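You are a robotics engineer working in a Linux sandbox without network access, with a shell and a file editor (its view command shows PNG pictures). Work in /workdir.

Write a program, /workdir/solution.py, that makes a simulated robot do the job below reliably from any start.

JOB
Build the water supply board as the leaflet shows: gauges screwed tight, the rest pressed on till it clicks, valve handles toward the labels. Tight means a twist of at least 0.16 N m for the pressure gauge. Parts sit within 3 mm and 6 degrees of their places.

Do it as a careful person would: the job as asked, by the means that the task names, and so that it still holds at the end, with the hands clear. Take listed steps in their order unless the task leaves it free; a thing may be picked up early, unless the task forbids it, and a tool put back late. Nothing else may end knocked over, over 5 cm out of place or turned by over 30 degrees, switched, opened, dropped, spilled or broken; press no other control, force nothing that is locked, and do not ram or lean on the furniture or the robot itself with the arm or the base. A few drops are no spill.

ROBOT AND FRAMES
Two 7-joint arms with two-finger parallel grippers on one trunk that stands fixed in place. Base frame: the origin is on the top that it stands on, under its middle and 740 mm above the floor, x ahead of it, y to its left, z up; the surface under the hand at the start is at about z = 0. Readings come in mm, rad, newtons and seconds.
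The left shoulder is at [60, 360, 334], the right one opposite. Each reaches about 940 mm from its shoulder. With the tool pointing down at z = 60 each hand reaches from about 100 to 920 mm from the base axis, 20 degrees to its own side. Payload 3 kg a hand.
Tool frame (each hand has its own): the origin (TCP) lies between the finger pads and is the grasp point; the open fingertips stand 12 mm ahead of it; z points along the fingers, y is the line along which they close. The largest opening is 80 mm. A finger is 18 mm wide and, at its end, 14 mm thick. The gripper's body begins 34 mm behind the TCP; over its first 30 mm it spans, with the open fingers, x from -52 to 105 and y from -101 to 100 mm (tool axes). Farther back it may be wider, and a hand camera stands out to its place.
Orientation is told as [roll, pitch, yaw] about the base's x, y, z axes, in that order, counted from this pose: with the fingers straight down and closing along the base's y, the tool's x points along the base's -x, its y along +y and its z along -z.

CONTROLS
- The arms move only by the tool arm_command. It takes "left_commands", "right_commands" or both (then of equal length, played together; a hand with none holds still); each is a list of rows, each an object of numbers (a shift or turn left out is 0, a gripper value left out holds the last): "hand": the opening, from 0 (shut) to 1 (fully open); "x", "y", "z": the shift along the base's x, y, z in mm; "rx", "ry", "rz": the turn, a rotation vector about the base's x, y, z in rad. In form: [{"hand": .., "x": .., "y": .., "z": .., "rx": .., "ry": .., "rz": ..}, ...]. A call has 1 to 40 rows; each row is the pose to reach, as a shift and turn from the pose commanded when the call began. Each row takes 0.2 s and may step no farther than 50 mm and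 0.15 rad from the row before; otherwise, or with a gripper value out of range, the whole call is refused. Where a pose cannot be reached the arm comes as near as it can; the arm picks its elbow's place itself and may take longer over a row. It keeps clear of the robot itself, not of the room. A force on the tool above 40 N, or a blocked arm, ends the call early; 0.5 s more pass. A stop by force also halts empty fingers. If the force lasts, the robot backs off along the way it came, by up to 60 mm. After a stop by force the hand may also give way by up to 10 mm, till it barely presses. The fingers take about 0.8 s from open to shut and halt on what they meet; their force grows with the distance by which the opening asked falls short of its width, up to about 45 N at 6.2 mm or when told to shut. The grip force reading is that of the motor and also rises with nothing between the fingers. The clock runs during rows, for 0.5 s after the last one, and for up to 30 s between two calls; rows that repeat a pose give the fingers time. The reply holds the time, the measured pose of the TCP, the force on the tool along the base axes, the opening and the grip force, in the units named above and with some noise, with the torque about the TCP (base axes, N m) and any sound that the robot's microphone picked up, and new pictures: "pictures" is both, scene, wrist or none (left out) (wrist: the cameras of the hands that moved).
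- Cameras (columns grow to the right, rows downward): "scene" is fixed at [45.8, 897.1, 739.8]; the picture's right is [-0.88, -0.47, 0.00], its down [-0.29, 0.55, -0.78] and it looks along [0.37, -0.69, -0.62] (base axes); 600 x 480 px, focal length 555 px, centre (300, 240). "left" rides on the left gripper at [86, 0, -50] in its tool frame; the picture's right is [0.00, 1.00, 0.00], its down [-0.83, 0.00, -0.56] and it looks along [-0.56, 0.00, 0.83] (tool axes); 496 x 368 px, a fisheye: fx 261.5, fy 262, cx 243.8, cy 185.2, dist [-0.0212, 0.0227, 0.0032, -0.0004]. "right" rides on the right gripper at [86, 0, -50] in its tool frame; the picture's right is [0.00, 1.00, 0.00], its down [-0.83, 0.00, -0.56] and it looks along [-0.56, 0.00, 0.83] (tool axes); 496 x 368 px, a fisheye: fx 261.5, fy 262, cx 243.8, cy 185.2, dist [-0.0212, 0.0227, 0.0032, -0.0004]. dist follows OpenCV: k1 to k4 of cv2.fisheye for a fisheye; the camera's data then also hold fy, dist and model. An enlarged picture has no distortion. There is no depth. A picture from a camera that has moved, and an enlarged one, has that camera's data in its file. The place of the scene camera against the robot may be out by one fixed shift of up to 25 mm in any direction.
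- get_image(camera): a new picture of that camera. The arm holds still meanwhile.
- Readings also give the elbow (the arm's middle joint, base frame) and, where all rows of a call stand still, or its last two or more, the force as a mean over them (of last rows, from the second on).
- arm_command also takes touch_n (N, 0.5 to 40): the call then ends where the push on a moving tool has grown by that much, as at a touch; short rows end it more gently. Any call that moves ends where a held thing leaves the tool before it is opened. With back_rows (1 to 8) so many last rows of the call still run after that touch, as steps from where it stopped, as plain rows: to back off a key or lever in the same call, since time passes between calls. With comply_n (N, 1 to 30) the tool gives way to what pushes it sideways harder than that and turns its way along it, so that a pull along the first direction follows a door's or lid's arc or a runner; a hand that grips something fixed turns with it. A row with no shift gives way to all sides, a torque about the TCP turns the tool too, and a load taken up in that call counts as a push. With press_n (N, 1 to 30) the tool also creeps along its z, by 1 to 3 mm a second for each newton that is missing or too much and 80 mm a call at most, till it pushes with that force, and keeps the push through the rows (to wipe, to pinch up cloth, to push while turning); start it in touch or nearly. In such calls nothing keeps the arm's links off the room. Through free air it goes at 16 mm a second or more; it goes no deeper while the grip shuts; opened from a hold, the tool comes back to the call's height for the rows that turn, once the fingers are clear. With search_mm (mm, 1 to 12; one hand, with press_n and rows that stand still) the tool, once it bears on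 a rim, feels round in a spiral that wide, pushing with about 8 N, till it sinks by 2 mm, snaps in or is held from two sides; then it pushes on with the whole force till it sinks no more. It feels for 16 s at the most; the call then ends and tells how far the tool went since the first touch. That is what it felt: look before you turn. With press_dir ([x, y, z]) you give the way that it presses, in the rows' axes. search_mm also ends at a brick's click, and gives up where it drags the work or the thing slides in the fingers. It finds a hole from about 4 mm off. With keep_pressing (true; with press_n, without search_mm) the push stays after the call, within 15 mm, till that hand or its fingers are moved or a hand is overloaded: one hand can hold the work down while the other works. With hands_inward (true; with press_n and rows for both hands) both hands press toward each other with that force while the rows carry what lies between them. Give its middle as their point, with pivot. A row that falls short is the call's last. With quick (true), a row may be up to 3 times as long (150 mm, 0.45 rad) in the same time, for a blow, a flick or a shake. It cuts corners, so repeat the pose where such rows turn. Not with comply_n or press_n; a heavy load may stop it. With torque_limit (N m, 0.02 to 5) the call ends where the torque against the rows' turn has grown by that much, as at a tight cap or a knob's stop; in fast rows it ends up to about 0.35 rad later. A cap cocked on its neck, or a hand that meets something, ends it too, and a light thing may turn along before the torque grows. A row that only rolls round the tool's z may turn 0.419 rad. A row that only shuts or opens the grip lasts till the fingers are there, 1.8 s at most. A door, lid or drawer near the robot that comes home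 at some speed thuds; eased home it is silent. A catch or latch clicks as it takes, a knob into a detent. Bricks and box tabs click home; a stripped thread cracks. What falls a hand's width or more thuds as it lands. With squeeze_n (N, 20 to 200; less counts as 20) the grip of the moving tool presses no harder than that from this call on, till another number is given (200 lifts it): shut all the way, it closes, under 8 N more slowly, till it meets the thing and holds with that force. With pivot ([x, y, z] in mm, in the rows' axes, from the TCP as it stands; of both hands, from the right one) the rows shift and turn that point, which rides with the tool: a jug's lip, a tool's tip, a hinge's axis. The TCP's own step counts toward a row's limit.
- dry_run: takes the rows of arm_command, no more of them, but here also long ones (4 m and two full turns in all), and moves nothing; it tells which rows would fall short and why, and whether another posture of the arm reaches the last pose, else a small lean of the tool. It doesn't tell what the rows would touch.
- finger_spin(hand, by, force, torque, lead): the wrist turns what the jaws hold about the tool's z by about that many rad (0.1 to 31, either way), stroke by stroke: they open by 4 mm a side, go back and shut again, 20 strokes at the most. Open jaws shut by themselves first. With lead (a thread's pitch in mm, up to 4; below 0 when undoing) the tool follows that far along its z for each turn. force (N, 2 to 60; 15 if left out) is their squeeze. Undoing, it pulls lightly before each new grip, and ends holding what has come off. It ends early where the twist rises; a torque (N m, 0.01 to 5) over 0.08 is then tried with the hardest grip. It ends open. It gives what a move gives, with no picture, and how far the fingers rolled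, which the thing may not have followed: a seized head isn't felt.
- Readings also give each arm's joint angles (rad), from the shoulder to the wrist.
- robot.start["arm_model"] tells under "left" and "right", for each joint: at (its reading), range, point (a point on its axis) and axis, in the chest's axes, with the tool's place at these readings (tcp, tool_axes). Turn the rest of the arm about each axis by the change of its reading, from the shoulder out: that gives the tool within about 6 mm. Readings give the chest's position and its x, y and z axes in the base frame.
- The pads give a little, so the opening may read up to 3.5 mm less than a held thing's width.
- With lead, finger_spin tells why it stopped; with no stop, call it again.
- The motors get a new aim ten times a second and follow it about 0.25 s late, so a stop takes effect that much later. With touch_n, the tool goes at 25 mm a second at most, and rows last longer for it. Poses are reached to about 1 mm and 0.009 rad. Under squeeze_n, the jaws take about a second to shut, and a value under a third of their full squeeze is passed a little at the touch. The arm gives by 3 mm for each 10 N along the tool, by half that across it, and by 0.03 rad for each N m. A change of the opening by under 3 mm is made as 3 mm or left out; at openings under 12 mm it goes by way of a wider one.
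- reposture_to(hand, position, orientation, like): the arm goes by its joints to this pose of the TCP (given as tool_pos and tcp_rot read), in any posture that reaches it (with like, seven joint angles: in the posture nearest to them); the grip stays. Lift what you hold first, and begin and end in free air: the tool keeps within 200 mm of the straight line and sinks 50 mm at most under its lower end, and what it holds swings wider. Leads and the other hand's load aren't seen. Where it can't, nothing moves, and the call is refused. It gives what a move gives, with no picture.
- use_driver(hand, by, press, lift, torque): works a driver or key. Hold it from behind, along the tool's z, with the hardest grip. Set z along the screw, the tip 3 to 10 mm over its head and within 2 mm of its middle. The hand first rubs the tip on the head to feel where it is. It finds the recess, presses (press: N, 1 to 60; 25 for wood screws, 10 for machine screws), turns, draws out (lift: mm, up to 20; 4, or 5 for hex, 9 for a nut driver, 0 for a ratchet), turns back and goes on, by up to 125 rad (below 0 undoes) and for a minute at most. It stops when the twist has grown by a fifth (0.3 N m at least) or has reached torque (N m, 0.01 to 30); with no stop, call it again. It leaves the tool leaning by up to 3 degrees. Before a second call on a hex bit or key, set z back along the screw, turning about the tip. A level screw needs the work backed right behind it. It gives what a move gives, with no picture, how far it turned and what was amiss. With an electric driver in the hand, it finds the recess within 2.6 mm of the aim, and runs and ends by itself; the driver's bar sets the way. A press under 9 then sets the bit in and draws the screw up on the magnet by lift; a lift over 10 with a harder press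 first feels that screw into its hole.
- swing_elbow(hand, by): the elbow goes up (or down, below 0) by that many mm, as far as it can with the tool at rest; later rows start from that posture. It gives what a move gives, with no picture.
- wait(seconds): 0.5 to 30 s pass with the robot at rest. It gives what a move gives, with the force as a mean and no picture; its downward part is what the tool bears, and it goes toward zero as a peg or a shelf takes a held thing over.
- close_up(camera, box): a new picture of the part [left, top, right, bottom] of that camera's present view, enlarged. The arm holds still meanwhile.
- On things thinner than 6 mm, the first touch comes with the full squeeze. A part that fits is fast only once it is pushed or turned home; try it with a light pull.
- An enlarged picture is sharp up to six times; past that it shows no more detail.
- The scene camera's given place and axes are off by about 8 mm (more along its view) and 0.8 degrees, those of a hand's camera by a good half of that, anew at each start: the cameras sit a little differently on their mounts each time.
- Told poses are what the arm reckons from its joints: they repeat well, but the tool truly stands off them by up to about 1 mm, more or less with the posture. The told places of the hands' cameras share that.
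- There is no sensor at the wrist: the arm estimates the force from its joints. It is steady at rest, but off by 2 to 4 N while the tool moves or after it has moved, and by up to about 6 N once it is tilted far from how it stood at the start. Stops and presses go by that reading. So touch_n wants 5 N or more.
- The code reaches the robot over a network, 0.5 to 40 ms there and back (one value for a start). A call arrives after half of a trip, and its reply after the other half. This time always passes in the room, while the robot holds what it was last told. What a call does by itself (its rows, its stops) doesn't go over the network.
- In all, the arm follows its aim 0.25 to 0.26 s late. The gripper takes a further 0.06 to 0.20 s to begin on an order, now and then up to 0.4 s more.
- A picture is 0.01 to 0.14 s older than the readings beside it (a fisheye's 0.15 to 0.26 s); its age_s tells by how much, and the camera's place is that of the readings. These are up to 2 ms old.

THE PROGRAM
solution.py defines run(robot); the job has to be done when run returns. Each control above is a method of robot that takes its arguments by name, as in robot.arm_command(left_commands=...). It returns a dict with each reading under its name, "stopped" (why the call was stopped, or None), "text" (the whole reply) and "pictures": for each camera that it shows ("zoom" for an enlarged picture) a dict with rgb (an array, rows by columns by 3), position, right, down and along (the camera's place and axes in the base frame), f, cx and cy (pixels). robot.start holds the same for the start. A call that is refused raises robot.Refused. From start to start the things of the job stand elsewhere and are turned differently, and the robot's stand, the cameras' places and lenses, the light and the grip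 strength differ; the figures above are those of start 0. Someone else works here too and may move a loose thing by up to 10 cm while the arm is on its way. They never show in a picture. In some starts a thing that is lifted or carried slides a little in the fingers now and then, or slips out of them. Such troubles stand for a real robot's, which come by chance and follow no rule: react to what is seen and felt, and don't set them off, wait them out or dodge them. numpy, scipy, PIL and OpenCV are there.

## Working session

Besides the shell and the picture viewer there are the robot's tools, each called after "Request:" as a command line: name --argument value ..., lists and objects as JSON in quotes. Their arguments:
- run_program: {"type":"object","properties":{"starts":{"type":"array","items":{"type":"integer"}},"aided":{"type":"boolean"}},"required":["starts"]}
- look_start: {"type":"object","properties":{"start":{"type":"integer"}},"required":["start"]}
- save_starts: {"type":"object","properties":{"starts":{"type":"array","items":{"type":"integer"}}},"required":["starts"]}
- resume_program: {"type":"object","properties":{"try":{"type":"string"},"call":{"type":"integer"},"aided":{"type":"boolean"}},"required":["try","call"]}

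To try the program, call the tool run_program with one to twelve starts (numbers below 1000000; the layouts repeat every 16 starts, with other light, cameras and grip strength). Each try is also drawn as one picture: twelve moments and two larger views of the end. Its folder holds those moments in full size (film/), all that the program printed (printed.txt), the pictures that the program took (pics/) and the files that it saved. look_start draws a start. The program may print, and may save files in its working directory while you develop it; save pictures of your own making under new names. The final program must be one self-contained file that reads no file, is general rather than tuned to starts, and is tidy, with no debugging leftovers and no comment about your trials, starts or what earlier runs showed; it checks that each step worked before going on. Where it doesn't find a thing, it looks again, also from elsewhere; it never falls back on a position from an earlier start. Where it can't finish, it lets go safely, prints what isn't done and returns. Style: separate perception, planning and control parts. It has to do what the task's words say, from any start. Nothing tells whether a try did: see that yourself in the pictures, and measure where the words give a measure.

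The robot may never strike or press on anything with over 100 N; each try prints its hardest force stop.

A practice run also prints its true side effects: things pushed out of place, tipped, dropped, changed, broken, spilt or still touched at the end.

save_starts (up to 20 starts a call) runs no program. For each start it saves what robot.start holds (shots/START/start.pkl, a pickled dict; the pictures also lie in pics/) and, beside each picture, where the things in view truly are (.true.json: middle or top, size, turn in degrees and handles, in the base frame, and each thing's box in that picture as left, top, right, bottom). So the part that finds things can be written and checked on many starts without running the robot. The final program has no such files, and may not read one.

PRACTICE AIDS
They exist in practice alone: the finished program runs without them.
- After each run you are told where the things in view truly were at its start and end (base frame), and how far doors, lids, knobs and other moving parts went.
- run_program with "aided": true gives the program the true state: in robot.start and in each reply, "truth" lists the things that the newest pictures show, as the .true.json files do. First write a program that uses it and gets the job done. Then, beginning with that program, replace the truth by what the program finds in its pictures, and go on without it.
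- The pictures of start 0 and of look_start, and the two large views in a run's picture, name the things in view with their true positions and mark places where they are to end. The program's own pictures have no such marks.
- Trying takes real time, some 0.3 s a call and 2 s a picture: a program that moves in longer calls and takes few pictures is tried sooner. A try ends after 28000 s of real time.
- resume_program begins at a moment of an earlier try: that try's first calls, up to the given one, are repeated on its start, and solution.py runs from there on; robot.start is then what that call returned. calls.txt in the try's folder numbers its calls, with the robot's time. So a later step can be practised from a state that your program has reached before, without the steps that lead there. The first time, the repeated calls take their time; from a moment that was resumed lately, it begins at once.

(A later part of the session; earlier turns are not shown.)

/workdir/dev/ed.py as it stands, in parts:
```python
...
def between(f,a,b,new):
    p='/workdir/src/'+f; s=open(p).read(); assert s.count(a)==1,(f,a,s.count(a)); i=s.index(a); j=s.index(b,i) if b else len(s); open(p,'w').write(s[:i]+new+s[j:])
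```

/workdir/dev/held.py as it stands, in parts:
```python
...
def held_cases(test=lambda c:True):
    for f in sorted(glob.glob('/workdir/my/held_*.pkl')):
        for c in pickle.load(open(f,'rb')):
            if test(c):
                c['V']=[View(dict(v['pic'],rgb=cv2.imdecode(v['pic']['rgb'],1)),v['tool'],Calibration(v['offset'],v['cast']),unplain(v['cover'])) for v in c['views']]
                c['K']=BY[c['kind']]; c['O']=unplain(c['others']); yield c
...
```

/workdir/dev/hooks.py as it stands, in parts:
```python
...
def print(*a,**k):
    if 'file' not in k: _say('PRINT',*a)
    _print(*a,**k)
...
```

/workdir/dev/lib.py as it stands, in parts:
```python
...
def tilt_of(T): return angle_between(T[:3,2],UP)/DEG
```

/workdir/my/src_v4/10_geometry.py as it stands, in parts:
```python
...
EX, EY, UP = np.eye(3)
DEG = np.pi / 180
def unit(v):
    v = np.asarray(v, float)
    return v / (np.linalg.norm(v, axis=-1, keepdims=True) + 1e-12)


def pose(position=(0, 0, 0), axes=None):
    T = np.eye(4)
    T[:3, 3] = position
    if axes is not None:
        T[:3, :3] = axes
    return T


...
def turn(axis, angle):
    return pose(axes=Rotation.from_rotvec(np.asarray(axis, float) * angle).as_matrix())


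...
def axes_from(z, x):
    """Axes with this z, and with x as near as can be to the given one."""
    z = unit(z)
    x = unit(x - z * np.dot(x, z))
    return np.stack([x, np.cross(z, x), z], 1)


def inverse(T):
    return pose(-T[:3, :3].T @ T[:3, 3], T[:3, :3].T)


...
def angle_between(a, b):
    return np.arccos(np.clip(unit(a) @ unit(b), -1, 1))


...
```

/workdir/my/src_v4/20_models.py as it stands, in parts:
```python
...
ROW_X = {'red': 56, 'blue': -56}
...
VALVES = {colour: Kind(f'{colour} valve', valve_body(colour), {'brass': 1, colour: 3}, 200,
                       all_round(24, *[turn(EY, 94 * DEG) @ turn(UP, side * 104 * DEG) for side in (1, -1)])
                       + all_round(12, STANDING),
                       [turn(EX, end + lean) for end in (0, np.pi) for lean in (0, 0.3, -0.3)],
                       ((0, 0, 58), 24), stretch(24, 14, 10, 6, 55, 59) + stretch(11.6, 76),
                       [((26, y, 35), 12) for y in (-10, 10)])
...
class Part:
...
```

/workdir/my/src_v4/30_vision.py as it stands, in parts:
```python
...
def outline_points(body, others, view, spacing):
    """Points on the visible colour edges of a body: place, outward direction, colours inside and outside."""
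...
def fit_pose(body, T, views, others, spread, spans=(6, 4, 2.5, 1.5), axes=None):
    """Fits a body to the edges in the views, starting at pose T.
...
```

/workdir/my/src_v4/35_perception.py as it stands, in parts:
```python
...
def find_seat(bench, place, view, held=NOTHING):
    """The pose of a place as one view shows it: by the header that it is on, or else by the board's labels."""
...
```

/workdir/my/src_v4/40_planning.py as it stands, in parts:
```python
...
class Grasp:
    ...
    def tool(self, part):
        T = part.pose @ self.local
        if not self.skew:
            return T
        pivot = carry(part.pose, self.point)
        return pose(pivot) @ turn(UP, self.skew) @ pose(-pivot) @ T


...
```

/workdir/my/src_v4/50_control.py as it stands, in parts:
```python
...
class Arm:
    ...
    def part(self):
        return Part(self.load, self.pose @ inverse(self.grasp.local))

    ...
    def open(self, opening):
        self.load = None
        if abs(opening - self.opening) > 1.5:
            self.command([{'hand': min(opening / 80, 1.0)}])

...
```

```bash
cd /workdir; cat src/60_job.py
```

```text
# ======================================================================================================
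# The job
# ======================================================================================================

class Crew:
    """The two arms at the bench: one works while the other keeps out of the way."""

    def __init__(self, robot):
        self.rig = Rig(robot)
        self.arms, self.bench = self.rig.arms, None

    def space(self, arm):
        other = self.arms[OTHER[arm.hand]]
        if self.bench is None:
            return Space(arm.hand, NOTHING, other.joints, floor=360)
        obstacles = self.bench.obstacles() + (other.part.body if other.load else NOTHING)
        space = Space(arm.hand, obstacles, other.joints, self.bench.lane())
        return space.carrying(arm.load, arm.grasp) if arm.load else space

    def travel(self, arm, posture):
        return arm.travel(self.space(arm), posture)

    def park(self, arm):
        while joint_distance(arm.joints, PARKED) > 0.2 and not self.travel(arm, PARKED):
            if not arm.step_back():
                raise Setback(f'the {arm.hand} arm found no way to its rest')
        arm.trail.clear()

    def rest(self):
        for arm in self.arms.values():
            self.park(arm)

    def use(self, hand):
        self.park(self.arms[OTHER[hand]])
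        return self.arms[hand]

    def can_start(self, arm, way):
        """Brings an arm to the start of a way. Returns whether it is there and can follow the way."""
        return self.travel(arm, way.posture) and arm.can_follow(way.poses[1:])

    def come_down(self, arm, ways):
        """Brings an arm over the end of the first way that it can follow. Returns that end, or None."""
        for way in itertools.islice(ways, 6):
            if self.can_start(arm, way):
                arm.way = way
                arm.move(way.poses[1])
                return way.poses[2]
        return None


class Scout:
    """Looks about, and keeps what is known of the bench up to date."""

    def __init__(self, crew):
        self.crew, self.pitches = crew, itertools.cycle((210, 210, 170))

    @property
    def bench(self):
        return self.crew.bench

    def scenery(self):
        return self.bench.furniture() if self.bench else NOTHING

    def aim(self, arm, points, distance, earlier=(), blockers=NOTHING, **limits):
        """Brings the arm's camera to where it sees the points. Returns whether it could."""
        other = self.crew.arms[OTHER[arm.hand]]
        blockers += self.scenery() + TRUNK + arm_body(other.hand, other.joints)
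        posture = plan_look(self.crew.space(arm), arm.joints, points, distance, blockers,
                            [view.eye for view in earlier], **limits)
        arm.open(80)
        return posture is not None and self.crew.travel(arm, posture)

    def get_bearings(self):
        """Finds the board, and learns from its labels how the cameras really sit."""
        for arm in self.crew.arms.values():
            arm.rise_to(max(430, arm.pose[2, 3]))
        for hand, (x, y) in itertools.product(HANDS, ((330, 0), (400, 200), (400, -200))):
            arm = self.crew.use(hand)
            if not self.aim(arm, np.array([(x, y, 0.0)]), 530, elevations=(72, 86)):
                continue
            board = find_board(arm.picture())
            if board is None:
                continue
            self.crew.bench = Bench(board)
            views = [view for hand in HANDS for view in self.view_labels(self.crew.use(hand))]
            self.bench.board, scores = calibrate(board, views)
            if np.median(scores) > 0.6:
                return
            self.crew.bench = None
        raise Setback('the board was not found')

    def view_labels(self, arm):
        side, views = SIDE[arm.hand], []
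        for y, distance, azimuth in ((0, 400, 180), (110, 210, 180), (-100, 210, 180), (-100, 210, 270),
                                     (0, 400, 270), (110, 210, 90), (0, 380, 90), (0, 210, 30)):
            centre = carry(self.bench.board, (-40, side * y, BOARD_TOP))
            if self.aim(arm, centre[None], distance, azimuths=[side * azimuth + k for k in (0, -20, 20)]):
                views.append(arm.close_up(centre, 0.68 * distance))
        return views

    def search(self, near=None):
        """Looks for the parts that are missing: near a point first, then all over the bench."""
        for around in ([] if near is None else [near]) + [None]:
            if any(map(self.bench.missing, KINDS_OF_PART)):
                self.survey(around)

    def survey(self, around):
        """Looks over the bench, or over all near a point, square by square and from two sides."""
        bench, pitch = self.bench, next(self.pitches)
        tiles = [Tile(centre + BOARD_TOP * UP, pitch / 2, bench.furniture() + TRUNK)
                 for centre in bench.grid(pitch, pitch / 2) if around is None or np.abs(centre - around)[:2].max() < 250]
        for hand in HANDS:
            for tile in sorted(tiles, key=lambda tile: -SIDE[hand] * tile.centre[1]):
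                for _ in range(3 if SIDE[hand] * tile.centre[1] > -60 else 0):
                    if tile.is_seen() or not self.aim(self.crew.use(hand), tile.unseen(), 2 * pitch, tile.views,
                                                      elevations=(62, 78)):
                        break
                    arm = self.crew.arms[hand]
                    sight = arm.sight(self.scenery())
                    for other in tiles:
                        if other is tile or other.gains_by(sight):
                            other.add(arm.close_up(other.centre, other.half + 60, self.scenery()))
        self.interpret([tile for tile in tiles if tile.views], around is None)

    def interpret(self, tiles, is_whole):
        """Brings the list of loose parts up to date from the tiles of a survey."""
        if not tiles:
            return
        bench = self.bench
        bench.loose = [part for part in bench.loose
                       if not (part.kind in FITTINGS and any(tile.holds(part.centre) for tile in tiles))]
        views = [view for tile in tiles for view in tile.views]
        centres = np.array([tile.centre for tile in tiles])
        middle = (centres.min(0) + centres.max(0)) / 2
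        overview = Patch(middle, np.abs(centres - middle).max() + 200, 5, views, bench.things()).merge()
        if is_whole:
            found = find_pegboard(overview, views, BOARD_BASE.moved(bench.board) + bench.furniture())
            bench.pegboard = NOTHING if found is None else PEGBOARD.moved(found)
        bench.loose += find_parts(overview, views, bench.things(), filter(bench.missing, HEADERS.values()))
        for tile in tiles:
            bench.loose += tile.parts(views, bench.things(), FITTINGS)

    def examine(self, part, hand):
        """Looks at a loose part and its neighbours from close by. Returns the part as it is now known."""
        bench, kind = self.bench, part.kind
        tile = Tile(part.centre, kind.radius + 45, NOTHING)
        standing = sum((other.body for other in bench.fitted.values()), NOTHING)
        for hand, distance in itertools.product((hand, OTHER[hand]), (210, 210, 310)):
            if len(tile.views) < 2:
                arm = self.crew.use(hand)
                if self.aim(arm, carry(part.pose, kind.samples), distance + kind.radius, tile.views, standing):
                    tile.add(arm.close_up(tile.centre, tile.half + 45, self.scenery()))
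        if not tile.views:
            return part
        kinds = FITTINGS if kind in FITTINGS else [kind]
        bench.loose = [other for other in bench.loose if not (other.kind in kinds and tile.holds(other.centre))]
        found = tile.parts(tile.views, bench.things(), kinds)
        bench.loose += found
        alike = [other for other in found if other.kind is kind]
        if not alike:
            raise Setback(f'the {kind.name} is no longer where it was', part.centre)
        return min(alike, key=lambda other: np.linalg.norm(other.centre - part.centre))

    def recheck(self, arm, part):
        """Takes a last look at a loose part from just over it."""
        view = arm.close_up(part.centre, part.kind.radius + 15, self.scenery())
        T, score = fit_pose(part.kind.body, part.pose, [view], self.bench.things([part]).near(part.centre, 200),
                            (3, 3, 0.3, 0.001, 0.001, 0.1), (4, 3, 2, 1.2))
        if score < 0.25:
            raise Setback(f'the {part.kind.name} has moved', part.centre)
        part.pose = T

    def check_grip(self, arm, *helpers):
        """Sees how the part really lies in a hand. Returns that hand's view of it."""
        part = arm.part
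        views = [each.close_up(part.centre, part.kind.radius + 25) for each in (arm, *helpers)]
        T, score = fit_held(part, arm.pose, views, self.bench.things().near(part.centre, 100))
        if score > 0.25:
            arm.grasp = replace(arm.grasp, local=inverse(T) @ arm.pose)
        return views[0], score > 0.25

    def sight_seat(self, arm, place):
        """The pose that the held part is to get, as the hand's camera sees it from just over the place."""
        view, is_sure = self.check_grip(arm)
        if not is_sure:
            raise Setback(f'the {place.kind.name} sits badly in the {arm.hand} hand')
        seat = find_seat(self.bench, place, view, arm.part.body)
        return seat @ turn(UP, heading((inverse(seat) @ arm.part.pose)[:3, 0])) if place.kind.is_round else seat

    def inspect(self, arm, place):
        """The pose of a place as the hand's camera sees it, and that of the part on it or None."""
        part = self.bench.fitted[place]
        view = arm.close_up(part.centre, part.kind.radius + 25)
        seat = find_seat(self.bench, place, view)
        others = self.bench.things([part]).near(part.centre, 200)
        spread = (0.4, 0.4, 5, 1e-4, 1e-4, 1e-4 if part.kind.is_round else 0.2)
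        T, score = max((fit_pose(part.kind.body, shift(z=height) @ seat, [view], others, spread, (8, 5, 3, 2, 1.2))
                        for height in (0, 10)), key=lambda fit: fit[1])
        return seat, T if score > 0.22 else None


class Handler:
    """Picks parts up, passes them from hand to hand and puts them down."""

    def __init__(self, crew, scout):
        self.crew, self.scout, self.bench, self.tried = crew, scout, crew.bench, []

    def picks(self, part, finals=None):
        """Ways to pick a part up: those first that haven't been tried."""
        spare = []
        for pick in plan_picks(part, self.bench.obstacles([part]), finals):
            times = sum(map(pick.resembles, self.tried))
            if times == 0:
                yield pick
            elif times == 1:
                spare.append(pick)
        yield from spare

    def fetch(self, place):
        """Gets a part for the place into a hand, held so that it can be fitted. Returns that arm."""
        finals = seating_grasps(self.bench, place)
        for _ in range(5):
            part = self.scout.examine(*self.choose(place.kind, finals))
            arm = self.pick_up(self.picks(part, finals))
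            if arm:
                return arm if arm.grasp.upright else self.hand_over(arm, finals[OTHER[arm.hand]])
            self.make_room(part)
        raise Setback(f'no {place.kind.name} could be gripped')

    def choose(self, kind, finals):
        """The part to take next, and the hand to look at it with. Those near the board go while there is room."""
        finished = self.bench.finished()

        def rank(part):
            failures = sum(np.linalg.norm(pick.part.centre - part.centre) < 25 for pick in self.tried)
            return failures, finished.distance(part.centre, 2000)

        parts = sorted((part for part in self.bench.loose if part.kind is kind), key=rank)
        if not parts:
            raise Setback(f'no {kind.name} was found')
        pick = next((pick for part in parts for pick in self.picks(part, finals)), None)
        return (pick.part, pick.hand) if pick else (parts[0], nearer_hand(parts[0].centre))

    def pick_up(self, picks):
        """Lifts a part in the first of these ways that an arm can follow. Returns that arm, or None."""
        for pick in itertools.islice(picks, 6):
            self.tried.append(pick)
            arm, part = self.crew.use(pick.hand), pick.part
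            arm.open(pick.grasp.opening)
            if self.crew.come_down(arm, [pick.way]) is not None:
                self.scout.recheck(arm, part)
                arm.move(above(pick.grasp.tool(part), 38))
                arm.take(part, pick.grasp)
                self.bench.loose.remove(part)
                arm.leave()
                return arm
        return None

    def hand_over(self, giver, finals):
        """Passes the part to the other hand, which takes it from above. Returns that arm."""
        crew, taker = self.crew, self.crew.arms[OTHER[giver.hand]]
        taker.open(finals[0].opening)
        for meeting in itertools.islice(plan_meetings(self.bench, giver.hand, giver.grasp, finals, giver.joints), 8):
            if crew.can_start(giver, meeting.giving) and crew.can_start(taker, meeting.taking):
                break
            crew.park(taker)
        else:
            raise Setback('the hands found no way to meet')
        grasp, stand_off = meeting.grasp, taker.pose
        try:
            taker.move(taker.pose @ shift(z=20))
            self.scout.check_grip(giver, taker)
            if not taking_grasps([grasp], giver.grasp, 0.3):
                raise Setback(f'the {giver.load.name} has shifted too far to be passed on')
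            taker.move(giver.part.pose @ grasp.local @ shift(z=-38))
            taker.take(giver.part, grasp)
        except Setback:
            taker.move(taker.pose @ shift(z=-min(40.0, taker.short_of(stand_off))), stand_off)
            raise
        try:
            giver.open(giver.grasp.opening)
        finally:
            giver.move(giver.pose @ STAND_OFF)
        crew.park(giver)
        return taker

    def put_down(self, arm):
        """Lays the held part on a free spot from where it can be taken well."""
        bench, kind = self.bench, arm.load
        self.crew.use(arm.hand)
        self.scout.check_grip(arm)
        finals = seating_grasps(bench, next(p for p in PLACES if p.kind is kind and p not in bench.fitted))
        ways = plan_put_downs(bench, self.crew.space(arm), kind, arm.grasp, arm.pose[:3, 3], finals)
        T = self.crew.come_down(arm, ways)
        if T is None:
            raise Setback(f'there was no room to put the {kind.name} down')
        if arm.feel(shift(z=-8) @ T) > 13:
            arm.feel(shift(z=-8) @ T, 12)
        bench.loose.append(arm.part)
        arm.open(arm.grasp.opening)
        arm.leave()

    def make_room(self, part):
        """Moves a part that can't be taken as it lies to a free spot, or else one of its neighbours."""
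        for other in sorted(self.bench.loose, key=lambda other: np.linalg.norm(other.centre - part.centre)):
            if other.body.distance(part.centre, 200) < 130 and any(self.picks(other)):
                arm = self.pick_up(self.picks(part if other is part else self.examined(other)))
                if arm:
                    return self.put_down(arm)
                break
        raise Setback(f'the {part.kind.name} could not be gripped', part.centre)

    def examined(self, part):
        return self.scout.examine(part, nearer_hand(part.centre))

    def clear_board(self):
        """Moves aside the fittings that would be in the way, or out of reach, once the board is full."""
        for _ in range(8):
            part = next((part for part in self.bench.loose
                         if gets_shut_in(self.bench, part) and any(self.picks(part))), None)
            if part is None:
                return
            part = self.examined(part)
            if gets_shut_in(self.bench, part):
                self.make_room(part)


class Fitter:
    """Fits the parts, and makes good what goes wrong."""

    def __init__(self, crew, scout):
        self.crew, self.scout, self.bench = crew, scout, crew.bench
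        self.handler, self.fast, self.done = Handler(crew, scout), set(), set()
        self.old_clicks, self.turned = 0, {}

    def build(self):
        for step in STEPS:
            self.persist(self.handler.clear_board, 3)
            for place in step:
                if place.kind not in FITTINGS or HEADER_PLACES[place.row] in self.done:
                    self.persist(lambda: self.fit(place), 8)

    def persist(self, task, attempts):
        """Tries a task again after each setback, once the hands are free and all parts are accounted for."""
        trouble = None
        for _ in range(attempts):
            try:
                self.free_hands()
                if trouble:
                    self.scout.search(trouble.where)
                return task()
            except Setback as setback:
                print(f'Setback: {setback}.')
                trouble = setback

    def free_hands(self):
        for arm in self.crew.arms.values():
            arm.leave()
        for arm in self.crew.arms.values():
            if arm.load:
                self.handler.put_down(arm)

    def has_clicked(self):
        return self.crew.rig.clicks > self.old_clicks

    def fit(self, place):
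        """Puts a part on its place, unless one is there, and works on it till it is seen to be right."""
        arm = self.come_back(place) if place in self.bench.fitted else self.put_on(place)
        for _ in range(4):
            seat, found = self.scout.inspect(arm, place)
            if place.kind is not GAUGE and self.has_clicked():
                self.fast.add(place)
            if found is None and place not in self.fast:
                del self.bench.fitted[place]
                raise Setback(f'the {place.name} did not stay in its place', seat[:3, 3])
            askew = 0.0 if found is None else difference(seat, found)[1][2]
            if abs(askew) > 3.5 * DEG and place.kind in VALVES.values():
                self.straighten(arm, place, seat, askew)
            elif place in self.fast:
                self.done.add(place)
                return arm.leave()
            elif place.kind is GAUGE:
                self.screw_in(arm, place, found)
            else:
                self.push_home(arm, place, found)
            arm.rise_to(arm.way.poses[1][2, 3])
        raise Setback(f'the {place.name} is not yet as it should be')

    def come_over(self, arm, grasp, place):
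        ways = plan_seatings(self.bench, self.crew.space(arm), grasp, place, arm.joints)
        return self.crew.come_down(arm, sorted(ways, key=lambda way: way.cost)) is not None

    def come_back(self, place):
        """Brings an empty hand over a part that is on its place. Returns that arm."""
        for hand, grasps in seating_grasps(self.bench, place).items():
            if grasps:
                arm = self.crew.use(hand)
                arm.grasp = max(grasps, key=lambda grasp: grasp.merit)
                arm.open(arm.grasp.opening)
                if self.come_over(arm, arm.grasp, place):
                    return arm
        raise Setback(f'no arm could get back to the {place.name}')

    def put_on(self, place):
        """Fetches a part, presses it on its place as far as the grip allows and lets go. Returns the arm."""
        arm = self.handler.fetch(place)
        if not self.come_over(arm, arm.grasp, place):
            raise Setback(f'the {arm.hand} arm could not bring the {place.name} to its place')
        self.old_clicks = self.crew.rig.clicks
        try:
            self.set_on(arm, place)
            if not self.has_clicked():
                arm.press(8 if place.kind is GAUGE else 22, 2)
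            arm.ease()
            arm.open(arm.grasp.opening)
        finally:
            if not arm.load:
                self.bench.fitted[place] = Part(place.kind, self.bench.seat(place))
        arm.rise_to(arm.way.poses[1][2, 3])
        return arm

    def set_on(self, arm, place):
        for _ in range(3):
            T = self.line_up(arm, place)
            if self.enter_port(arm, T) if place.kind is GAUGE else self.slide_on(arm, place, T):
                return
            arm.rise_to(T[2, 3] + 45)
        raise Setback(f'the {place.name} would not go on')

    def line_up(self, arm, place):
        """Brings the held part just over its place. Returns the tool pose at which it will be home."""
        for _ in range(3):
            T = self.scout.sight_seat(arm, place) @ arm.grasp.local
            move, rotation = difference(above(T), arm.pose)
            arm.move(above(T))
            if np.linalg.norm(move) < 3 and np.linalg.norm(rotation) < 2 * DEG:
                break
        return T

    def slide_on(self, arm, place, T):
        """Lowers the held part toward the tool pose T. Returns whether it went well past the rim."""
        rim = T[2, 3] + place.rim - place.seat[2, 3]
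        arm.move(shift(z=rim + 8 - T[2, 3]) @ T)
        arm.feel(shift(z=-2) @ T)
        if arm.pose[2, 3] > rim - 7:
            arm.press(12, 1, search_mm=5)
            arm.ease()
        return arm.pose[2, 3] < rim - 7 or self.has_clicked()

    def enter_port(self, arm, T):
        """Touches a port's rim with the held gauge, and then lowers it in. Returns whether it went below the rim."""
        beside = T @ shift(y=5)
        arm.move(shift(z=16) @ beside)
        arm.feel(beside)
        rim = arm.pose[2, 3]
        arm.rise_to(rim + 3)
        arm.move(shift(z=rim + 3 - T[2, 3]) @ T)
        arm.feel(T)
        if arm.pose[2, 3] > rim - 2:
            arm.press(10, 1, search_mm=5)
            arm.ease()
        return arm.pose[2, 3] < rim - 2

    def push_home(self, arm, place, T):
        """Presses on the part at this pose with the fingertips, harder each time, till it clicks."""
        kind = place.kind
        top = pose(carry(T, (*kind.upright[0][:2], kind.height)), arm.pose[:3, :3]) @ shift(z=-FINGERTIP)
        arm.move(shift(z=10) @ top)
        arm.shut()
        arm.feel(shift(z=-3) @ top)
        for depth in (0, 3, 5, 7, 9):
            if not self.has_clicked():
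                arm.press(30, 2)
                if depth:
                    arm.shove(depth)
                arm.ease()
        arm.move(shift(z=10) @ top)
        arm.open(arm.grasp.opening)

    def grip_on_place(self, arm, place, T):
        """Grips the part that stands at this pose from straight above."""
        part = Part(place.kind, T)
        tool = pose(carry(T, arm.grasp.point), axes_from(-UP, arm.pose[:3, 0]))
        arm.move(shift(z=30) @ tool)
        arm.take(part, replace(arm.grasp, local=inverse(T) @ tool, width=place.kind.upright[1]))
        arm.load = None

    def straighten(self, arm, place, seat, askew):
        self.grip_on_place(arm, place, seat)
        arm.twist(-askew, 0.4)
        arm.open(arm.grasp.opening)

    def screw_in(self, arm, place, T):
        """Screws a gauge that stands in its port tight. One that binds too early is taken out again."""
        self.grip_on_place(arm, place, T)
        arm.press(8, 1.6)
        turned, is_tight = arm.screw(30, GAUGE_TORQUE)
        self.turned[place] = self.turned.get(place, 0) + turned
        if is_tight and self.turned[place] > GAUGE_TURNS:
            self.fast.add(place)
        elif is_tight:
            arm.screw(-self.turned.pop(place) - 2 * np.pi, 2 * GAUGE_TORQUE)
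            arm.shut()
            arm.load = GAUGE
            del self.bench.fitted[place]
            raise Setback(f'the {place.name} bound before it was home')
        arm.open(arm.grasp.opening)


def run(robot):
    done = set()
    crew = Crew(robot)
    try:
        scout = Scout(crew)
        scout.get_bearings()
        scout.search()
        fitter = Fitter(crew, scout)
        done = fitter.done
        fitter.build()
        fitter.persist(crew.rest, 3)
        for arm in crew.arms.values():
            if arm.load:
                arm.let_go()
    except Setback as setback:
        print(f'Gave up: {setback}.')
    left = [place.name for place in PLACES if place not in done]
    print(f'Not done: {", ".join(left)}.' if left else 'The water supply board is built.')
```

```bash
cd /workdir; cat my/a.txt my/b.txt; cat dev/t_q5.py; cat dev/cases.py; cat dev/held.py; cat dev/hooks.py
```

```text
030_start13 47 123
030_start7 63 165
# features of all candidates, true and false
import sys; exec(open('/workdir/dev/cases.py').read())
STOP.least_score=12; GAUGE.least_score=100
for k in VALVES.values(): k.least_score=120
GAUGE.rests=all_round(12, ALONG_X, turn(EY, 50 * DEG)) + [STANDING, HEAD_DOWN]
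ROWS=[]; CUR={}
def conf(self,part):
    palette=tuple(part.kind.colours); counts,sums=np.full(len(palette),1e-3),np.zeros(len(palette))
    for eye,ev in zip(self.eyes,self.evidence):
        pic=np.stack([ev[c] for c in palette],-1); m=self.plan.draw(part.body,eye,palette)*(pic!=0); counts+=m.sum((0,1)); sums+=(m*(pic+DOUBT)).sum((0,1))
    d=min([np.linalg.norm(c-part.centre) for k,c,t in CUR['truth'] if k is part.kind]+[999])
    ROWS.append(dict(run=CUR['run'],case=CUR['case'],kind=part.kind.name,c=part.centre,tilt=tilt_of(part.pose),cert=part.certainty,d=d,score=CUR['score'],old=bool(_c(self,part)),
        area=dict(zip(palette,counts*self.plan.step**2/len(self.eyes))),share=dict(zip(palette,sums/counts))))
    return d<10
_c=Patch.confirms; Patch.confirms=conf
_s=Patch.search
def search(self,kind,turns):
    r=_s(self,kind,turns)
    if turns is kind.rests and sys._getframe(1).f_code.co_name=='find_parts': CUR['score']=r[0][0]
    return r
Patch.search=search
for run in sys.argv[2:]:
    J=Job(run); CUR['run']=run; t0=time.time()
    def known(n): return [(BY[a],Part(BY[a],T).centre,0) for a,T in J.snaps[snap_at(J,n)]['loose']]*(not J.log[5]['truth'])+[(STOP,np.array([319,115,16]),180)]*(run=='030_start13')
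    ix=[i for _,t in J.surveys[0]['tiles'] for i in t]; CUR['truth']=truths(J,ix)+known(0); CUR['case']='s0'
    if run=='030_start13': CUR['truth']+=[(BY[a],Part(BY[a],T).centre,0) for a,T in pickle.load(open('my/inv13.pkl','rb'))[:-1]]
    run_survey(J,0); seen=[]
    for n,kind,c,ix in examines(J):
        if sum(np.linalg.norm(c-o)<5 for o in seen)>1: continue
        seen.append(c); CUR['truth']=truths(J,ix)+known(n); CUR['case']=n; run_examine(J,n,kind,c,ix)
    print(run,len(ROWS),round(time.time()-t0),flush=True); pickle.dump(ROWS,open(sys.argv[1],'wb'))
exec(open('/workdir/dev/jb.py').read())
import re
BY={k.name:k for k in KINDS_OF_PART}
def truths(J,ix):
    out=[]
    for i in ix:
        for t in J.log[i]['truth'] or []:
            if t['name'] in KINDS and not any(o[0] is KINDS[t['name']] and np.linalg.norm(o[1]-t['centre'])<6 for o in out): out.append((KINDS[t['name']],np.array(t['centre']),t['tilt']))
    return out
def snap_at(J,n): return max([k for k,s in enumerate(J.snaps) if s['n']<=n] or [0])
def views_of(J,ix,bench):
    V=[J.view(i) for i in ix]
    for v in V: v.cover=v.cover+bench.furniture()
    return V
def examines(J):
    L=open(J.dir+'/log.txt').read().split('\n')
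    for a,l in enumerate(L):
        m=re.match(r' *(\d+) .* examine <(.*) (\[.*\]) t(\d+)> \w+$',l)
        if m:
            end=next(int(x.split()[0]) for x in L[a+1:] if re.search(r' = <|examine .* !!',x)); n=int(m[1])
            ix=[i for i,e in enumerate(J.log) if n<e['n']<=end]
            if ix: yield n,BY[m[2]],np.array(eval(m[3]),float),ix
class FakeCrew: pass
def run_survey(J,k):
    S=J.surveys[k]; ix=[i for _,t in S['tiles'] for i in t]; n=J.log[ix[0]]['n']; bench=J.bench(snap_at(J,n))
    whole=len(S['tiles'])>12; bench.loose=[] if k==0 else [p for p in bench.loose if p.kind in FITTINGS]
    if k==0: bench.fitted={}; bench.pegboard=NOTHING
    V=dict(zip(ix,views_of(J,ix,bench))); tiles=[]
    half=105 if np.abs(S['tiles'][0][0]-S['tiles'][1][0]).max()>190 else 85
    for c,t in S['tiles']: T=Tile(c,half,NOTHING); T.views=[V[i] for i in t]; tiles.append(T)
    crew=FakeCrew(); crew.bench=bench; Scout(crew).interpret(tiles,whole); return bench,ix
def run_examine(J,n,kind,c,ix):
    bench=J.bench(snap_at(J,n)); tile=Tile(c,kind.radius+45,NOTHING); tile.views=views_of(J,ix,bench)
    kinds=FITTINGS if kind in FITTINGS else [kind]; tr=truths(J,ix)
    bench.loose=[p for p in bench.loose if not (p.kind in kinds and tile.holds(p.centre)) and not (p.kind is kind and kind not in FITTINGS)]
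    return tile,tile.parts(tile.views,bench.things(),kinds),kinds
exec(open('/workdir/dev/jb.py').read())
BY={k.name:k for k in KINDS_OF_PART}
def held_cases(test=lambda c:True):
    for f in sorted(glob.glob('/workdir/my/held_*.pkl')):
        for c in pickle.load(open(f,'rb')):
            if test(c):
                c['V']=[View(dict(v['pic'],rgb=cv2.imdecode(v['pic']['rgb'],1)),v['tool'],Calibration(v['offset'],v['cast']),unplain(v['cover'])) for v in c['views']]
                c['K']=BY[c['kind']]; c['O']=unplain(c['others']); yield c
def yaw_err(c,T): return (heading(T[:3,0])/DEG-(c['truth']['yaw']-90)+180)%360-180
def side_of(c): 
    e=carry(inverse(c['T1']),c['V'][0].eye); return abs(heading(e))/DEG


# ---- development hooks ----
import pickle as _pk, time as _tm, functools as _ft, traceback as _tb
np.set_printoptions(precision=1,suppress=True,linewidth=200)
_LOG=[]; _CALLS=[]; _FITS=[]; _T0=_tm.time(); _S={'t':0,'n':0,'truth':None,'depth':0}
_F=open('log.txt','w')
_KINDS={'hot ball valve':VALVES['red'],'cold ball valve':VALVES['blue'],'brass end stop':STOP,'pressure gauge':GAUGE,'hot water header':HEADERS['red'],'cold water header':HEADERS['blue']}
def _say(*a): print('%4d %5.0f %5.0f'%(_S['n'],_S['t'],_tm.time()-_T0),' '*_S['depth'],*a,file=_F,flush=True)
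_print=print
def print(*a,**k):
    if 'file' not in k: _say('PRINT',*a)
    _print(*a,**k)
_call=Rig.call
def _logged(self,control,**a):
    class R:
        Refused=self.robot.Refused
    robot=self.robot
    def f(**a):
        try: r=getattr(robot,control)(**a)
        except robot.Refused as e:
            _CALLS.append((_S['n'],control,a,None)); _say('[refused]',control,str(e)[:200],np.round(a.get('like',[]),2).tolist()); raise
        _S['n']+=1; _CALLS.append((_S['n'],control,a,{k:v for k,v in r.items() if k not in('pictures','text','truth')}))
        _S['t']=r.get('time_s',_S['t'])
        if control in('get_image','close_up'):
            pic=list(r['pictures'].values())[0]; _S['truth']=r.get('truth')
            _LOG.append(dict(pic=pic,cam=a['camera'],tag=control,n=_S['n'],state={k:v for k,v in {**self.readings,**r}.items() if k.startswith(('left_','right_'))},truth=r.get('truth')))
            pic['index']=len(_LOG)-1
        else:
            odd=[f'{k}: {str(v)[:130]}' for k,v in r.items() if 'short' in k or 'reach' in k or k=='heard' or (k=='stopped' and v)]
            if control=='finger_spin' or 'search_mm' in a: odd.append(' | '.join(l for l in r['text'].split('\n') if not l.startswith(('left_','right_','chest','time')))[:400])
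            if odd: _say('[%s]'%control,*odd)
        return r
    setattr(R,control,staticmethod(f)); self.robot=R
    try: return _call(self,control,**a)
    finally: self.robot=robot
Rig.call=_logged
_vinit=View.__init__
def _vi(self,picture,*a,**k):
    _vinit(self,picture,*a,**k); self.index=picture.get('index')
View.__init__=_vi
def _tilt(T): return angle_between(T[:3,2],UP)/DEG
def _vs_truth(p):
    ts=[t for t in _S['truth'] or [] if _KINDS.get(t['name']) is p.kind]
    if not ts: return ''
    t=min(ts,key=lambda t:np.linalg.norm(p.centre-t['centre']))
    return f"err{p.centre-t['centre']} tilt {_tilt(p.pose):.0f}/{t['tilt']}"+(f" turn {t.get('yaw')}" if p.kind in VALVES.values() and t['tilt']<20 else '')
def _d(x):
    if isinstance(x,Part): return f'<{x.kind.name} {x.centre.round().astype(int).tolist()} t{_tilt(x.pose):.0f}>'
    if isinstance(x,Arm): return x.hand
    if isinstance(x,(Place,Kind)): return x.name
    if isinstance(x,Grasp): return f"{'UP' if x.upright else 'side'} w{x.width:.0f}+{x.spare:.0f} at{x.local[:3,3]} m{x.merit:.1f}"+(' SKEW' if x.skew else '')
    if isinstance(x,np.ndarray): return str(x[:3,3])+f't{min(_tilt(x),180-_tilt(x)):.0f}' if x.shape==(4,4) else str(x) if x.size<8 else ''
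    if isinstance(x,(float,np.floating)): return f'{x:.2f}'
    if isinstance(x,tuple): return '('+' '.join(map(_d,x))+')'
    if isinstance(x,list) and x and isinstance(x[0],float): return str(np.array(x))
    if isinstance(x,(str,int,bool,np.bool_)) or x is None: return str(x)
    return ''
def _trace(cls,name,after=None,enter=True):
    f=getattr(cls,name)
    @_ft.wraps(f)
    def g(self,*a,**k):
        head=' '.join(filter(None,[name,_d(self),*map(_d,a),*[f'{n}={_d(v)}' for n,v in k.items()]]))
        if enter: _say(head)
        _S['depth']+=1
        try: r=f(self,*a,**k)
        except Setback as e:
            _S['depth']-=1
            if not hasattr(e,'told'): e.told=True; _say(head,'!!',e)
            raise
        _S['depth']-=1
        if after or not enter: _say('=' if enter else head+' =',_d(r),after(self,r,*a) if after else '')
        return r
    setattr(cls,name,g)
def _state(arm,*a): return f"at {arm.pose[:3,3]} F{arm.reading('force')} w{arm.opening:.1f}"
for _n in ('take','feel','press','shove','ease','screw','shut','twist','let_go'): _trace(Arm,_n,_state,False)
for _n in ('fetch','pick_up','hand_over','put_down','make_room','clear_board'): _trace(Handler,_n)
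for _n in ('fit','set_on','push_home','screw_in','straighten','come_back'): _trace(Fitter,_n)
_trace(Scout,'get_bearings',lambda s,r:f'{s.bench.board[:3,3]} {heading(s.bench.board[:3,0])/DEG:.2f}')
_trace(Scout,'survey',lambda s,r,*a:' '.join(map(_d,s.bench.loose)))
_trace(Scout,'examine',lambda s,r,*a:_vs_truth(r)+f' c{r.certainty:.2f}')
_trace(Scout,'recheck',lambda s,r,arm,p:_vs_truth(p)+' '+_S['fit'],False)
_trace(Scout,'check_grip',lambda s,r,arm,*a:_d(arm.grasp)+' '+_vs_truth(arm.part)+' '+_S['fit'],False)
_trace(Scout,'sight_seat',lambda s,r,arm,pl:f"off{(r-s.bench.seat(pl))[:3,3]} "+_S['fit'],False)
_trace(Scout,'inspect',lambda s,r,arm,pl:_vs_truth(Part(pl.kind,r[0]))+' '+_S['fit'],False)
_swing=Arm.swing
def _sw(self,a,b):
    r=_swing(self,a,b)
    if not r and _CALLS[-1][3] is not None: _say('swing left its line',self.hand,self.joints,a,b)
    return r
Arm.swing=_sw
_travel=Arm.travel
def _tr(self,space,goal):
    r=_travel(self,space,goal)
    if not r: _say('travel failed',self.hand,self.joints,goal)
    return r
Arm.travel=_tr
_fit_pose=fit_pose
def fit_pose(body,T,views,others,spread,*a,**k):
    import sys
    r=_fit_pose(body,T,views,others,spread,*a,**k); who=sys._getframe(1).f_code.co_name
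    who="inspect" if who=="<genexpr>" and sys._getframe(2).f_code.co_name=="inspect" else who
    if who in("recheck","find_seat","inspect"): _note(who,body,T,views,others,r)
    return r
_fit_held=fit_held
def fit_held(part,tool,views,others,*a,**k):
    r=_fit_held(part,tool,views,others,*a,**k); _note('held',part.kind.body,part.pose,views,others,r,tool=tool); return r
def _plain(b): return [(s.colour,s.corners,s.frame,s.half,s.is_round) for s in b.solids]
def _note(who,body,T,views,others,r,**more):
    c=body.centres.mean(0); rot=difference(T,r[0])[1]/DEG
    _S['fit']=f'#{len(_FITS)} s{r[1]:.2f} d{carry(r[0],c)-carry(T,c)} r{rot}'
    _FITS.append(dict(who=who,body=_plain(body),T=T,T1=r[0],score=r[1],others=_plain(others),views=[(v.index,v.calibration.offset.copy(),v.calibration.cast,_plain(v.cover)) for v in views],**more))
_interpret=Scout.interpret
def _int(self,tiles,*a):
    _SURVEYS.append(dict(board=self.bench.board,tiles=[(t.centre,[v.index for v in t.views]) for t in tiles],cal={h:(x.calibration.offset,x.calibration.cast) for h,x in self.crew.arms.items()}))
    return _interpret(self,tiles,*a)
_SURVEYS=[]; Scout.interpret=_int
_fit=Fitter.fit
def _snap(self,place):
    b=self.bench
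    _SNAPS.append(dict(n=_S['n'],place=PLACES.index(place),board=b.board,peg=_plain(b.pegboard),loose=[(p.kind.name,p.pose) for p in b.loose],fitted={PLACES.index(k):p.pose for k,p in b.fitted.items()},done=[PLACES.index(p) for p in self.done],cal={h:(x.calibration.offset,x.calibration.cast) for h,x in self.crew.arms.items()}))
    _pk.dump(_SNAPS,open('snaps.pkl','wb'))
    return _fit(self,place)
_SNAPS=[]; Fitter.fit=_snap
_run=run
def run(robot):
    try: _run(robot)
    except Exception: _say(_tb.format_exc()); raise
    finally:
        for e in _LOG: e['pic']=dict(e['pic'],rgb=cv2.imencode('.png',np.ascontiguousarray(e['pic']['rgb']))[1])
        _pk.dump(dict(log=_LOG,calls=_CALLS,fits=_FITS,surveys=_SURVEYS),open('job.pkl','wb'))
```

```bash
cd /workdir; cat dev/ed.py dev/t_q7.py dev/t_q8.py; ls -la my/held_*; cat dev/jb.py
```

```text
def sub(f,a,b,n=1):
    f='/workdir/src/'+f; s=open(f).read(); assert s.count(a)>=1,(f,a); assert n!=1 or s.count(a)==1,('many',f,a); open(f,'w').write(s.replace(a,b))
def between(f,a,b,new):
    p='/workdir/src/'+f; s=open(p).read(); assert s.count(a)==1,(f,a,s.count(a)); i=s.index(a); j=s.index(b,i) if b else len(s); open(p,'w').write(s[:i]+new+s[j:])
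exec(open('/workdir/dev/held.py').read())
R=[]
for c in held_cases(lambda c:'valve' in c['kind'] and c['truth']['tilt']<8 and len(c['views'])==1):
    if c['who']=='inspect' and c['score']<max([0]+[r[5] for r in R[-1:] if r[0]=='inspect' and r[6]==c['views'][0]['pic']['index']]): continue
    if R and c['who']=='inspect' and R[-1][6]==c['views'][0]['pic']['index']: R.pop()
    R.append((c['who'],side_of(c),yaw_err(c,c['T1']),yaw_err(c,c['T']),c['run']+' #%d'%c['k'],c['score'],c['views'][0]['pic']['index']))
for who in ('held','inspect'):
    for a,b in ((0,10),(10,25),(25,40),(40,55),(55,85),(85,115),(115,140),(140,181)):
        e=np.array([r[2] for r in R if r[0]==who and a<=r[1]<b])
        if len(e): print(who,a,b,'n',len(e),'rms %.1f'%np.sqrt((e**2).mean()),'max %.1f'%np.abs(e).max(),[(r[4][9:],round(r[2],1)) for r in R if r[0]==who and a<=r[1]<b and abs(r[2])>2.3][:5])
exec(open('/workdir/dev/held.py').read())
from collections import defaultdict
R=defaultdict(list)
for c in held_cases(lambda c:c['who']=='held'):
    p=Part(c['K'],c['T1']); e=np.linalg.norm(p.centre-c['truth']['centre']); dt=abs(tilt_of(p.pose)-c['truth']['tilt'])
    R[c['kind'].split()[-1],len(c['V'])].append((c['score'],e,dt,c['run'][9:]+'#%d'%c['k']))
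for k,r in R.items():
    s=np.array([x[0] for x in r]); print(k,len(r),'score p0/p5/p50',np.percentile(s,(0,5,50)).round(2),'odd',[(x[3],round(x[0],2),round(float(x[1]),1),round(float(x[2]))) for x in r if (x[0]<0.55 or x[2]>5) and not x[3].startswith('0#8') and not x[3].startswith('0#9') and not x[3].startswith('0#10')][:14])
-rw-r--r-- 1 agent agent 95415825 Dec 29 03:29 my/held_030_start0.pkl
-rw-r--r-- 1 agent agent 81261065 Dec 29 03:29 my/held_030_start12.pkl
-rw-r--r-- 1 agent agent 91448629 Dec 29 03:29 my/held_030_start8.pkl
exec(open('/workdir/dev/lib.py').read())
class Job:
    def __init__(s,run):
        s.dir=sorted(glob.glob(f'/workdir/runs/{run}*'))[-1]; D=pickle.load(open(s.dir+'/job.pkl','rb')); s.log,s.fits,s.surveys,s.calls=D['log'],D['fits'],D['surveys'],D.get('calls')
        s.snaps=pickle.load(open(s.dir+'/snaps.pkl','rb')); s.cal={h:Calibration(*map(np.copy,s.snaps[0]['cal'][h])) for h in HANDS}; s.board=s.snaps[0]['board']
    def view(s,i,cover=None,cal=None):
        e=s.log[i]; pic=dict(e['pic'],rgb=cv2.imdecode(e['pic']['rgb'],1))
        v=View(pic,s.tool(i),(cal or s.cal)[e['cam']],cover_of(e['state'])+TRUNK if cover is None else cover); v.index=i; v.cam=e['cam']; return v
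    def tool(s,i,h=None):
        e=s.log[i]; st=e['state']; h=h or e['cam']
        return pose(st[h+'_tool_pos'],Rotation.from_euler('xyz',st[h+'_tcp_rot']).as_matrix())@FINGERS_DOWN
    def fit(s,k):
        f=s.fits[k]; return dict(f,body=unplain(f['body']),others=unplain(f['others']),views=[s.view(v[0],unplain(v[3])) for v in f['views']])
    def show(s,k,size=400,T=None,half=None):
        f=s.fit(k); b=f['body'].moved(f['T1'] if T is None else T); c=b.corners(); 
        return [overlay(v,[b],((c.min(0)+c.max(0))/2,half or 0.75*np.ptp(c,axis=0).max()),size,f['others']) for v in f['views']]
    def bench(s,k):
        n=s.snaps[k]; b=Bench(n['board']); b.pegboard=unplain(n['peg']); by={x.name:x for x in KINDS_OF_PART}
        b.loose=[Part(by[a],T) for a,T in n['loose']]; b.fitted={PLACES[i]:Part(PLACES[i].kind,T) for i,T in n['fitted'].items()}; return b
def unplain(l): return Body(Solid(*a) for a in l)
def recal(J):
    for c in J.cal.values(): c.offset=np.zeros(6)
    n=[i for i,e in enumerate(J.log) if e['tag']=='close_up'][:16]
    J.board,sc=calibrate(J.board,[J.view(i) for i in n]); return J.board
def kind_of(f):
    return next(k for k in KINDS_OF_PART if len(k.body.solids)==len(f['body'].solids) and all(a.colour==b.colour for a,b in zip(k.body.solids,f['body'].solids)))
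def truth_for(J,i,p):
    ts=[t for t in J.log[i]['truth'] or [] if KINDS.get(t['name']) is p.kind]
    return min(ts,key=lambda t:np.linalg.norm(p.centre-t['centre'])) if ts else None
```

```bash
cd /workdir; export OMP_NUM_THREADS=1 OPENBLAS_NUM_THREADS=1; cat > /tmp/e1.py <<'EOF'
exec(open('/workdir/dev/ed.py').read())
between('35_perception.py','def fit_held(','def find_seat(','''def shows_spin(part, views, others):
    """Whether the views can tell how a part is turned about its axis: a valve must show them its handle."""
    if part.kind not in VALVES.values():
        return not part.kind.is_round
    colours = np.concatenate([outline_points(part.body, others, view, 1.5)[2] for view in views])
    return np.isin(colours, list(ROW_X)).sum() > 8


def other_holds(part, tool):
    """Poses that a part may have taken in the fingers: square to the pads, and swung or rolled between them."""
    axis, closing = part.pose[:3, 2], tool[:3, 1]
    along = (axis @ closing) * closing
    square = unit(along if abs(axis @ closing) > 0.8 else axis - along)
    about_tcp = pose(tool[:3, 3])
    T = about_tcp @ turn(unit(np.cross(axis, square)), angle_between(axis, square)) @ inverse(about_tcp) @ part.pose
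    holds = [about_tcp @ turn(closing, swing * DEG) @ inverse(about_tcp) @ T for swing in (0, 20, -20, 40, -40)]
    return holds + [T @ turn(UP, roll * DEG) for roll in range(30, 360, 30) if part.kind in VALVES.values()]


SURE_HOLD = 0.42


def fit_held(part, tool, views, others):
    """The pose of a held part, which lies centred between the pads, and how well the views agree."""
    def fit(start, swing=0.2, spans=(12, 8, 5, 3, 2, 1.2)):
        axes = np.roll(axes_from(tool[:3, 1], start[:3, 2] + 0.01 * tool[:3, 2]), -1, axis=1)
        spin = 0.2 if shows_spin(Part(part.kind, start), views, others) else 0.001
        return fit_pose(part.kind.body, start, views, others, (4, 1.5, 5, 0.002, swing, spin), spans, axes)

    best = fit(part.pose, 0.002, (7, 5, 3, 2, 1.2))
    for starts in ([part.pose], other_holds(part, tool)):
        other = max(map(fit, starts), key=lambda found: found[1])
        best = other if other[1] > best[1] + 0.05 else best
        if best[1] > SURE_HOLD:
            break
    return best


''')
EOF
python /tmp/e1.py; cat dev/lib.py | head -30; cat > dev/t_q9.py <<'EOF'
exec(open('/workdir/dev/held.py').read())
for c in held_cases(lambda c:c['who']=='held' and c['score']<0.5):
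    t0=time.time(); T,s=fit_held(Part(c['K'],c['T']),c['tool'],c['V'],c['O']); p=Part(c['K'],T); o=Part(c['K'],c['T1'])
    print(c['run'],c['k'],c['kind'],len(c['V']),'old %.2f e%.1f t%.0f'%(c['score'],np.linalg.norm(o.centre-c['truth']['centre']),tilt_of(o.pose)),'new %.2f e%.1f t%.0f'%(s,np.linalg.norm(p.centre-c['truth']['centre']),tilt_of(T)),'true t',c['truth']['tilt'],'%.1fs'%(time.time()-t0),flush=True)
EOF
python dev/t_q9.py | head -40
```

```text
import glob,sys,pickle,time
sys.path.insert(0,'/workdir/dev')
for _f in sorted(glob.glob('/workdir/src/*.py')): exec(compile(open(_f).read(),_f,'exec'))
from data import load
from sheet import sheet
np.set_printoptions(precision=2,suppress=True,linewidth=160)
def overlay(view,bodies,crop=None,size=400,others=None,gamma=.75,edges=True):
    """crop=(centre,half) in mm"""
    if crop is None: lo=np.zeros(2); k=size/view.size.max()
    else:
        r=crop[1]/view.grain(crop[0]); lo=view.project(np.array(crop[0],float))-r; k=size/(2*r)
    im=cv2.warpAffine(view.rgb,np.array([[k,0,-lo[0]*k],[0,k,-lo[1]*k]]),(size,size),flags=cv2.INTER_CUBIC)
    im=np.ascontiguousarray((255*(im/255.)**gamma).astype(np.uint8))
    for b in bodies:
        try: P=outline_points(b,others or NOTHING,view,max(.5,4*view.grain(b.centres.mean(0))/k))[0]
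        except ValueError: continue
        for u,v in (view.project(P)-lo)*k: cv2.circle(im,(int(u*16),int(v*16)),12,(0,255,0),-1,shift=4)
    return im
KINDS={'hot ball valve':VALVES['red'],'cold ball valve':VALVES['blue'],'brass end stop':STOP,'pressure gauge':GAUGE,'hot water header':HEADERS['red'],'cold water header':HEADERS['blue']}
def cover_of(state):
    b=NOTHING
    for h in HANDS:
        q=np.array(state[h+'_joint angles']); T=pose(state[h+'_tool_pos'],Rotation.from_euler('xyz',state[h+'_tcp_rot']).as_matrix())@FINGERS_DOWN
        b=b+arm_body(h,q)+hand_body(state[h+'_grip_width']).moved(T)
    return b
def tool_of(e):
    st,h=e['state'],e['cam']; return pose(st[h+'_tool_pos'],Rotation.from_euler('xyz',st[h+'_tcp_rot']).as_matrix())@FINGERS_DOWN
def tilt_of(T): return angle_between(T[:3,2],UP)/DEG
030_start0 52 gauge 1 old 0.48 e1.1 t0 new 0.48 e1.1 t0 true t 0 0.1s
030_start0 78 blue valve 2 old 0.17 e6.7 t37 new 0.69 e1.7 t41 true t 41 2.5s
030_start0 79 blue valve 1 old 0.32 e11.2 t28 new 0.68 e2.1 t41 true t 42 1.2s
030_start0 80 blue valve 1 old 0.35 e12.3 t27 new 0.68 e16.9 t42 true t 42 1.2s
030_start0 81 blue valve 1 old 0.34 e12.6 t26 new 0.67 e15.8 t42 true t 42 1.3s
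030_start0 82 blue valve 1 old 0.33 e12.7 t27 new 0.67 e17.0 t42 true t 42 1.3s
030_start0 83 blue valve 1 old 0.35 e13.2 t26 new 0.65 e15.5 t42 true t 42 1.4s
030_start0 84 blue valve 1 old 0.35 e13.3 t26 new 0.64 e1.6 t42 true t 42 1.4s
030_start0 85 blue valve 1 old 0.35 e13.4 t26 new 0.66 e15.5 t42 true t 42 0.8s
030_start0 86 blue valve 1 old 0.35 e13.3 t26 new 0.65 e15.6 t42 true t 42 0.6s
030_start0 87 blue valve 1 old 0.34 e13.4 t26 new 0.64 e15.4 t42 true t 42 0.6s
030_start0 88 blue valve 1 old 0.34 e13.4 t26 new 0.65 e15.4 t42 true t 42 0.6s
030_start0 89 blue valve 1 old 0.36 e13.3 t26 new 0.65 e15.4 t42 true t 42 0.6s
030_start0 90 blue valve 1 old 0.35 e13.4 t26 new 0.65 e15.5 t42 true t 42 0.7s
030_start0 91 blue valve 1 old 0.34 e13.3 t26 new 0.64 e15.5 t42 true t 42 0.6s
030_start0 92 blue valve 1 old 0.36 e13.2 t26 new 0.65 e1.5 t42 true t 42 0.6s
030_start0 93 blue valve 1 old 0.33 e12.8 t27 new 0.65 e15.5 t42 true t 42 0.8s
030_start0 94 blue valve 1 old 0.36 e13.3 t26 new 0.62 e15.5 t42 true t 42 1.3s
030_start0 95 blue valve 1 old 0.34 e13.4 t26 new 0.65 e1.6 t42 true t 42 1.3s
030_start0 96 blue valve 1 old 0.37 e13.5 t31 new 0.64 e15.6 t42 true t 42 1.3s
030_start0 97 blue valve 1 old 0.38 e14.1 t31 new 0.67 e1.8 t42 true t 42 1.3s
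030_start0 98 blue valve 1 old 0.37 e15.1 t30 new 0.67 e1.6 t42 true t 42 1.3s
030_start0 99 blue valve 1 old 0.38 e15.2 t30 new 0.65 e1.5 t42 true t 42 0.9s
030_start0 100 blue valve 1 old 0.37 e15.7 t30 new 0.67 e1.5 t42 true t 42 1.2s
030_start0 101 blue valve 1 old 0.37 e16.5 t30 new 0.63 e15.4 t43 true t 42 1.3s
030_start0 102 blue valve 1 old 0.40 e17.4 t29 new 0.65 e1.8 t42 true t 42 1.3s
030_start0 103 blue valve 1 old 0.40 e17.3 t30 new 0.62 e1.9 t43 true t 42 1.0s
030_start0 104 blue valve 1 old 0.41 e17.6 t30 new 0.61 e2.1 t43 true t 42 1.2s
```

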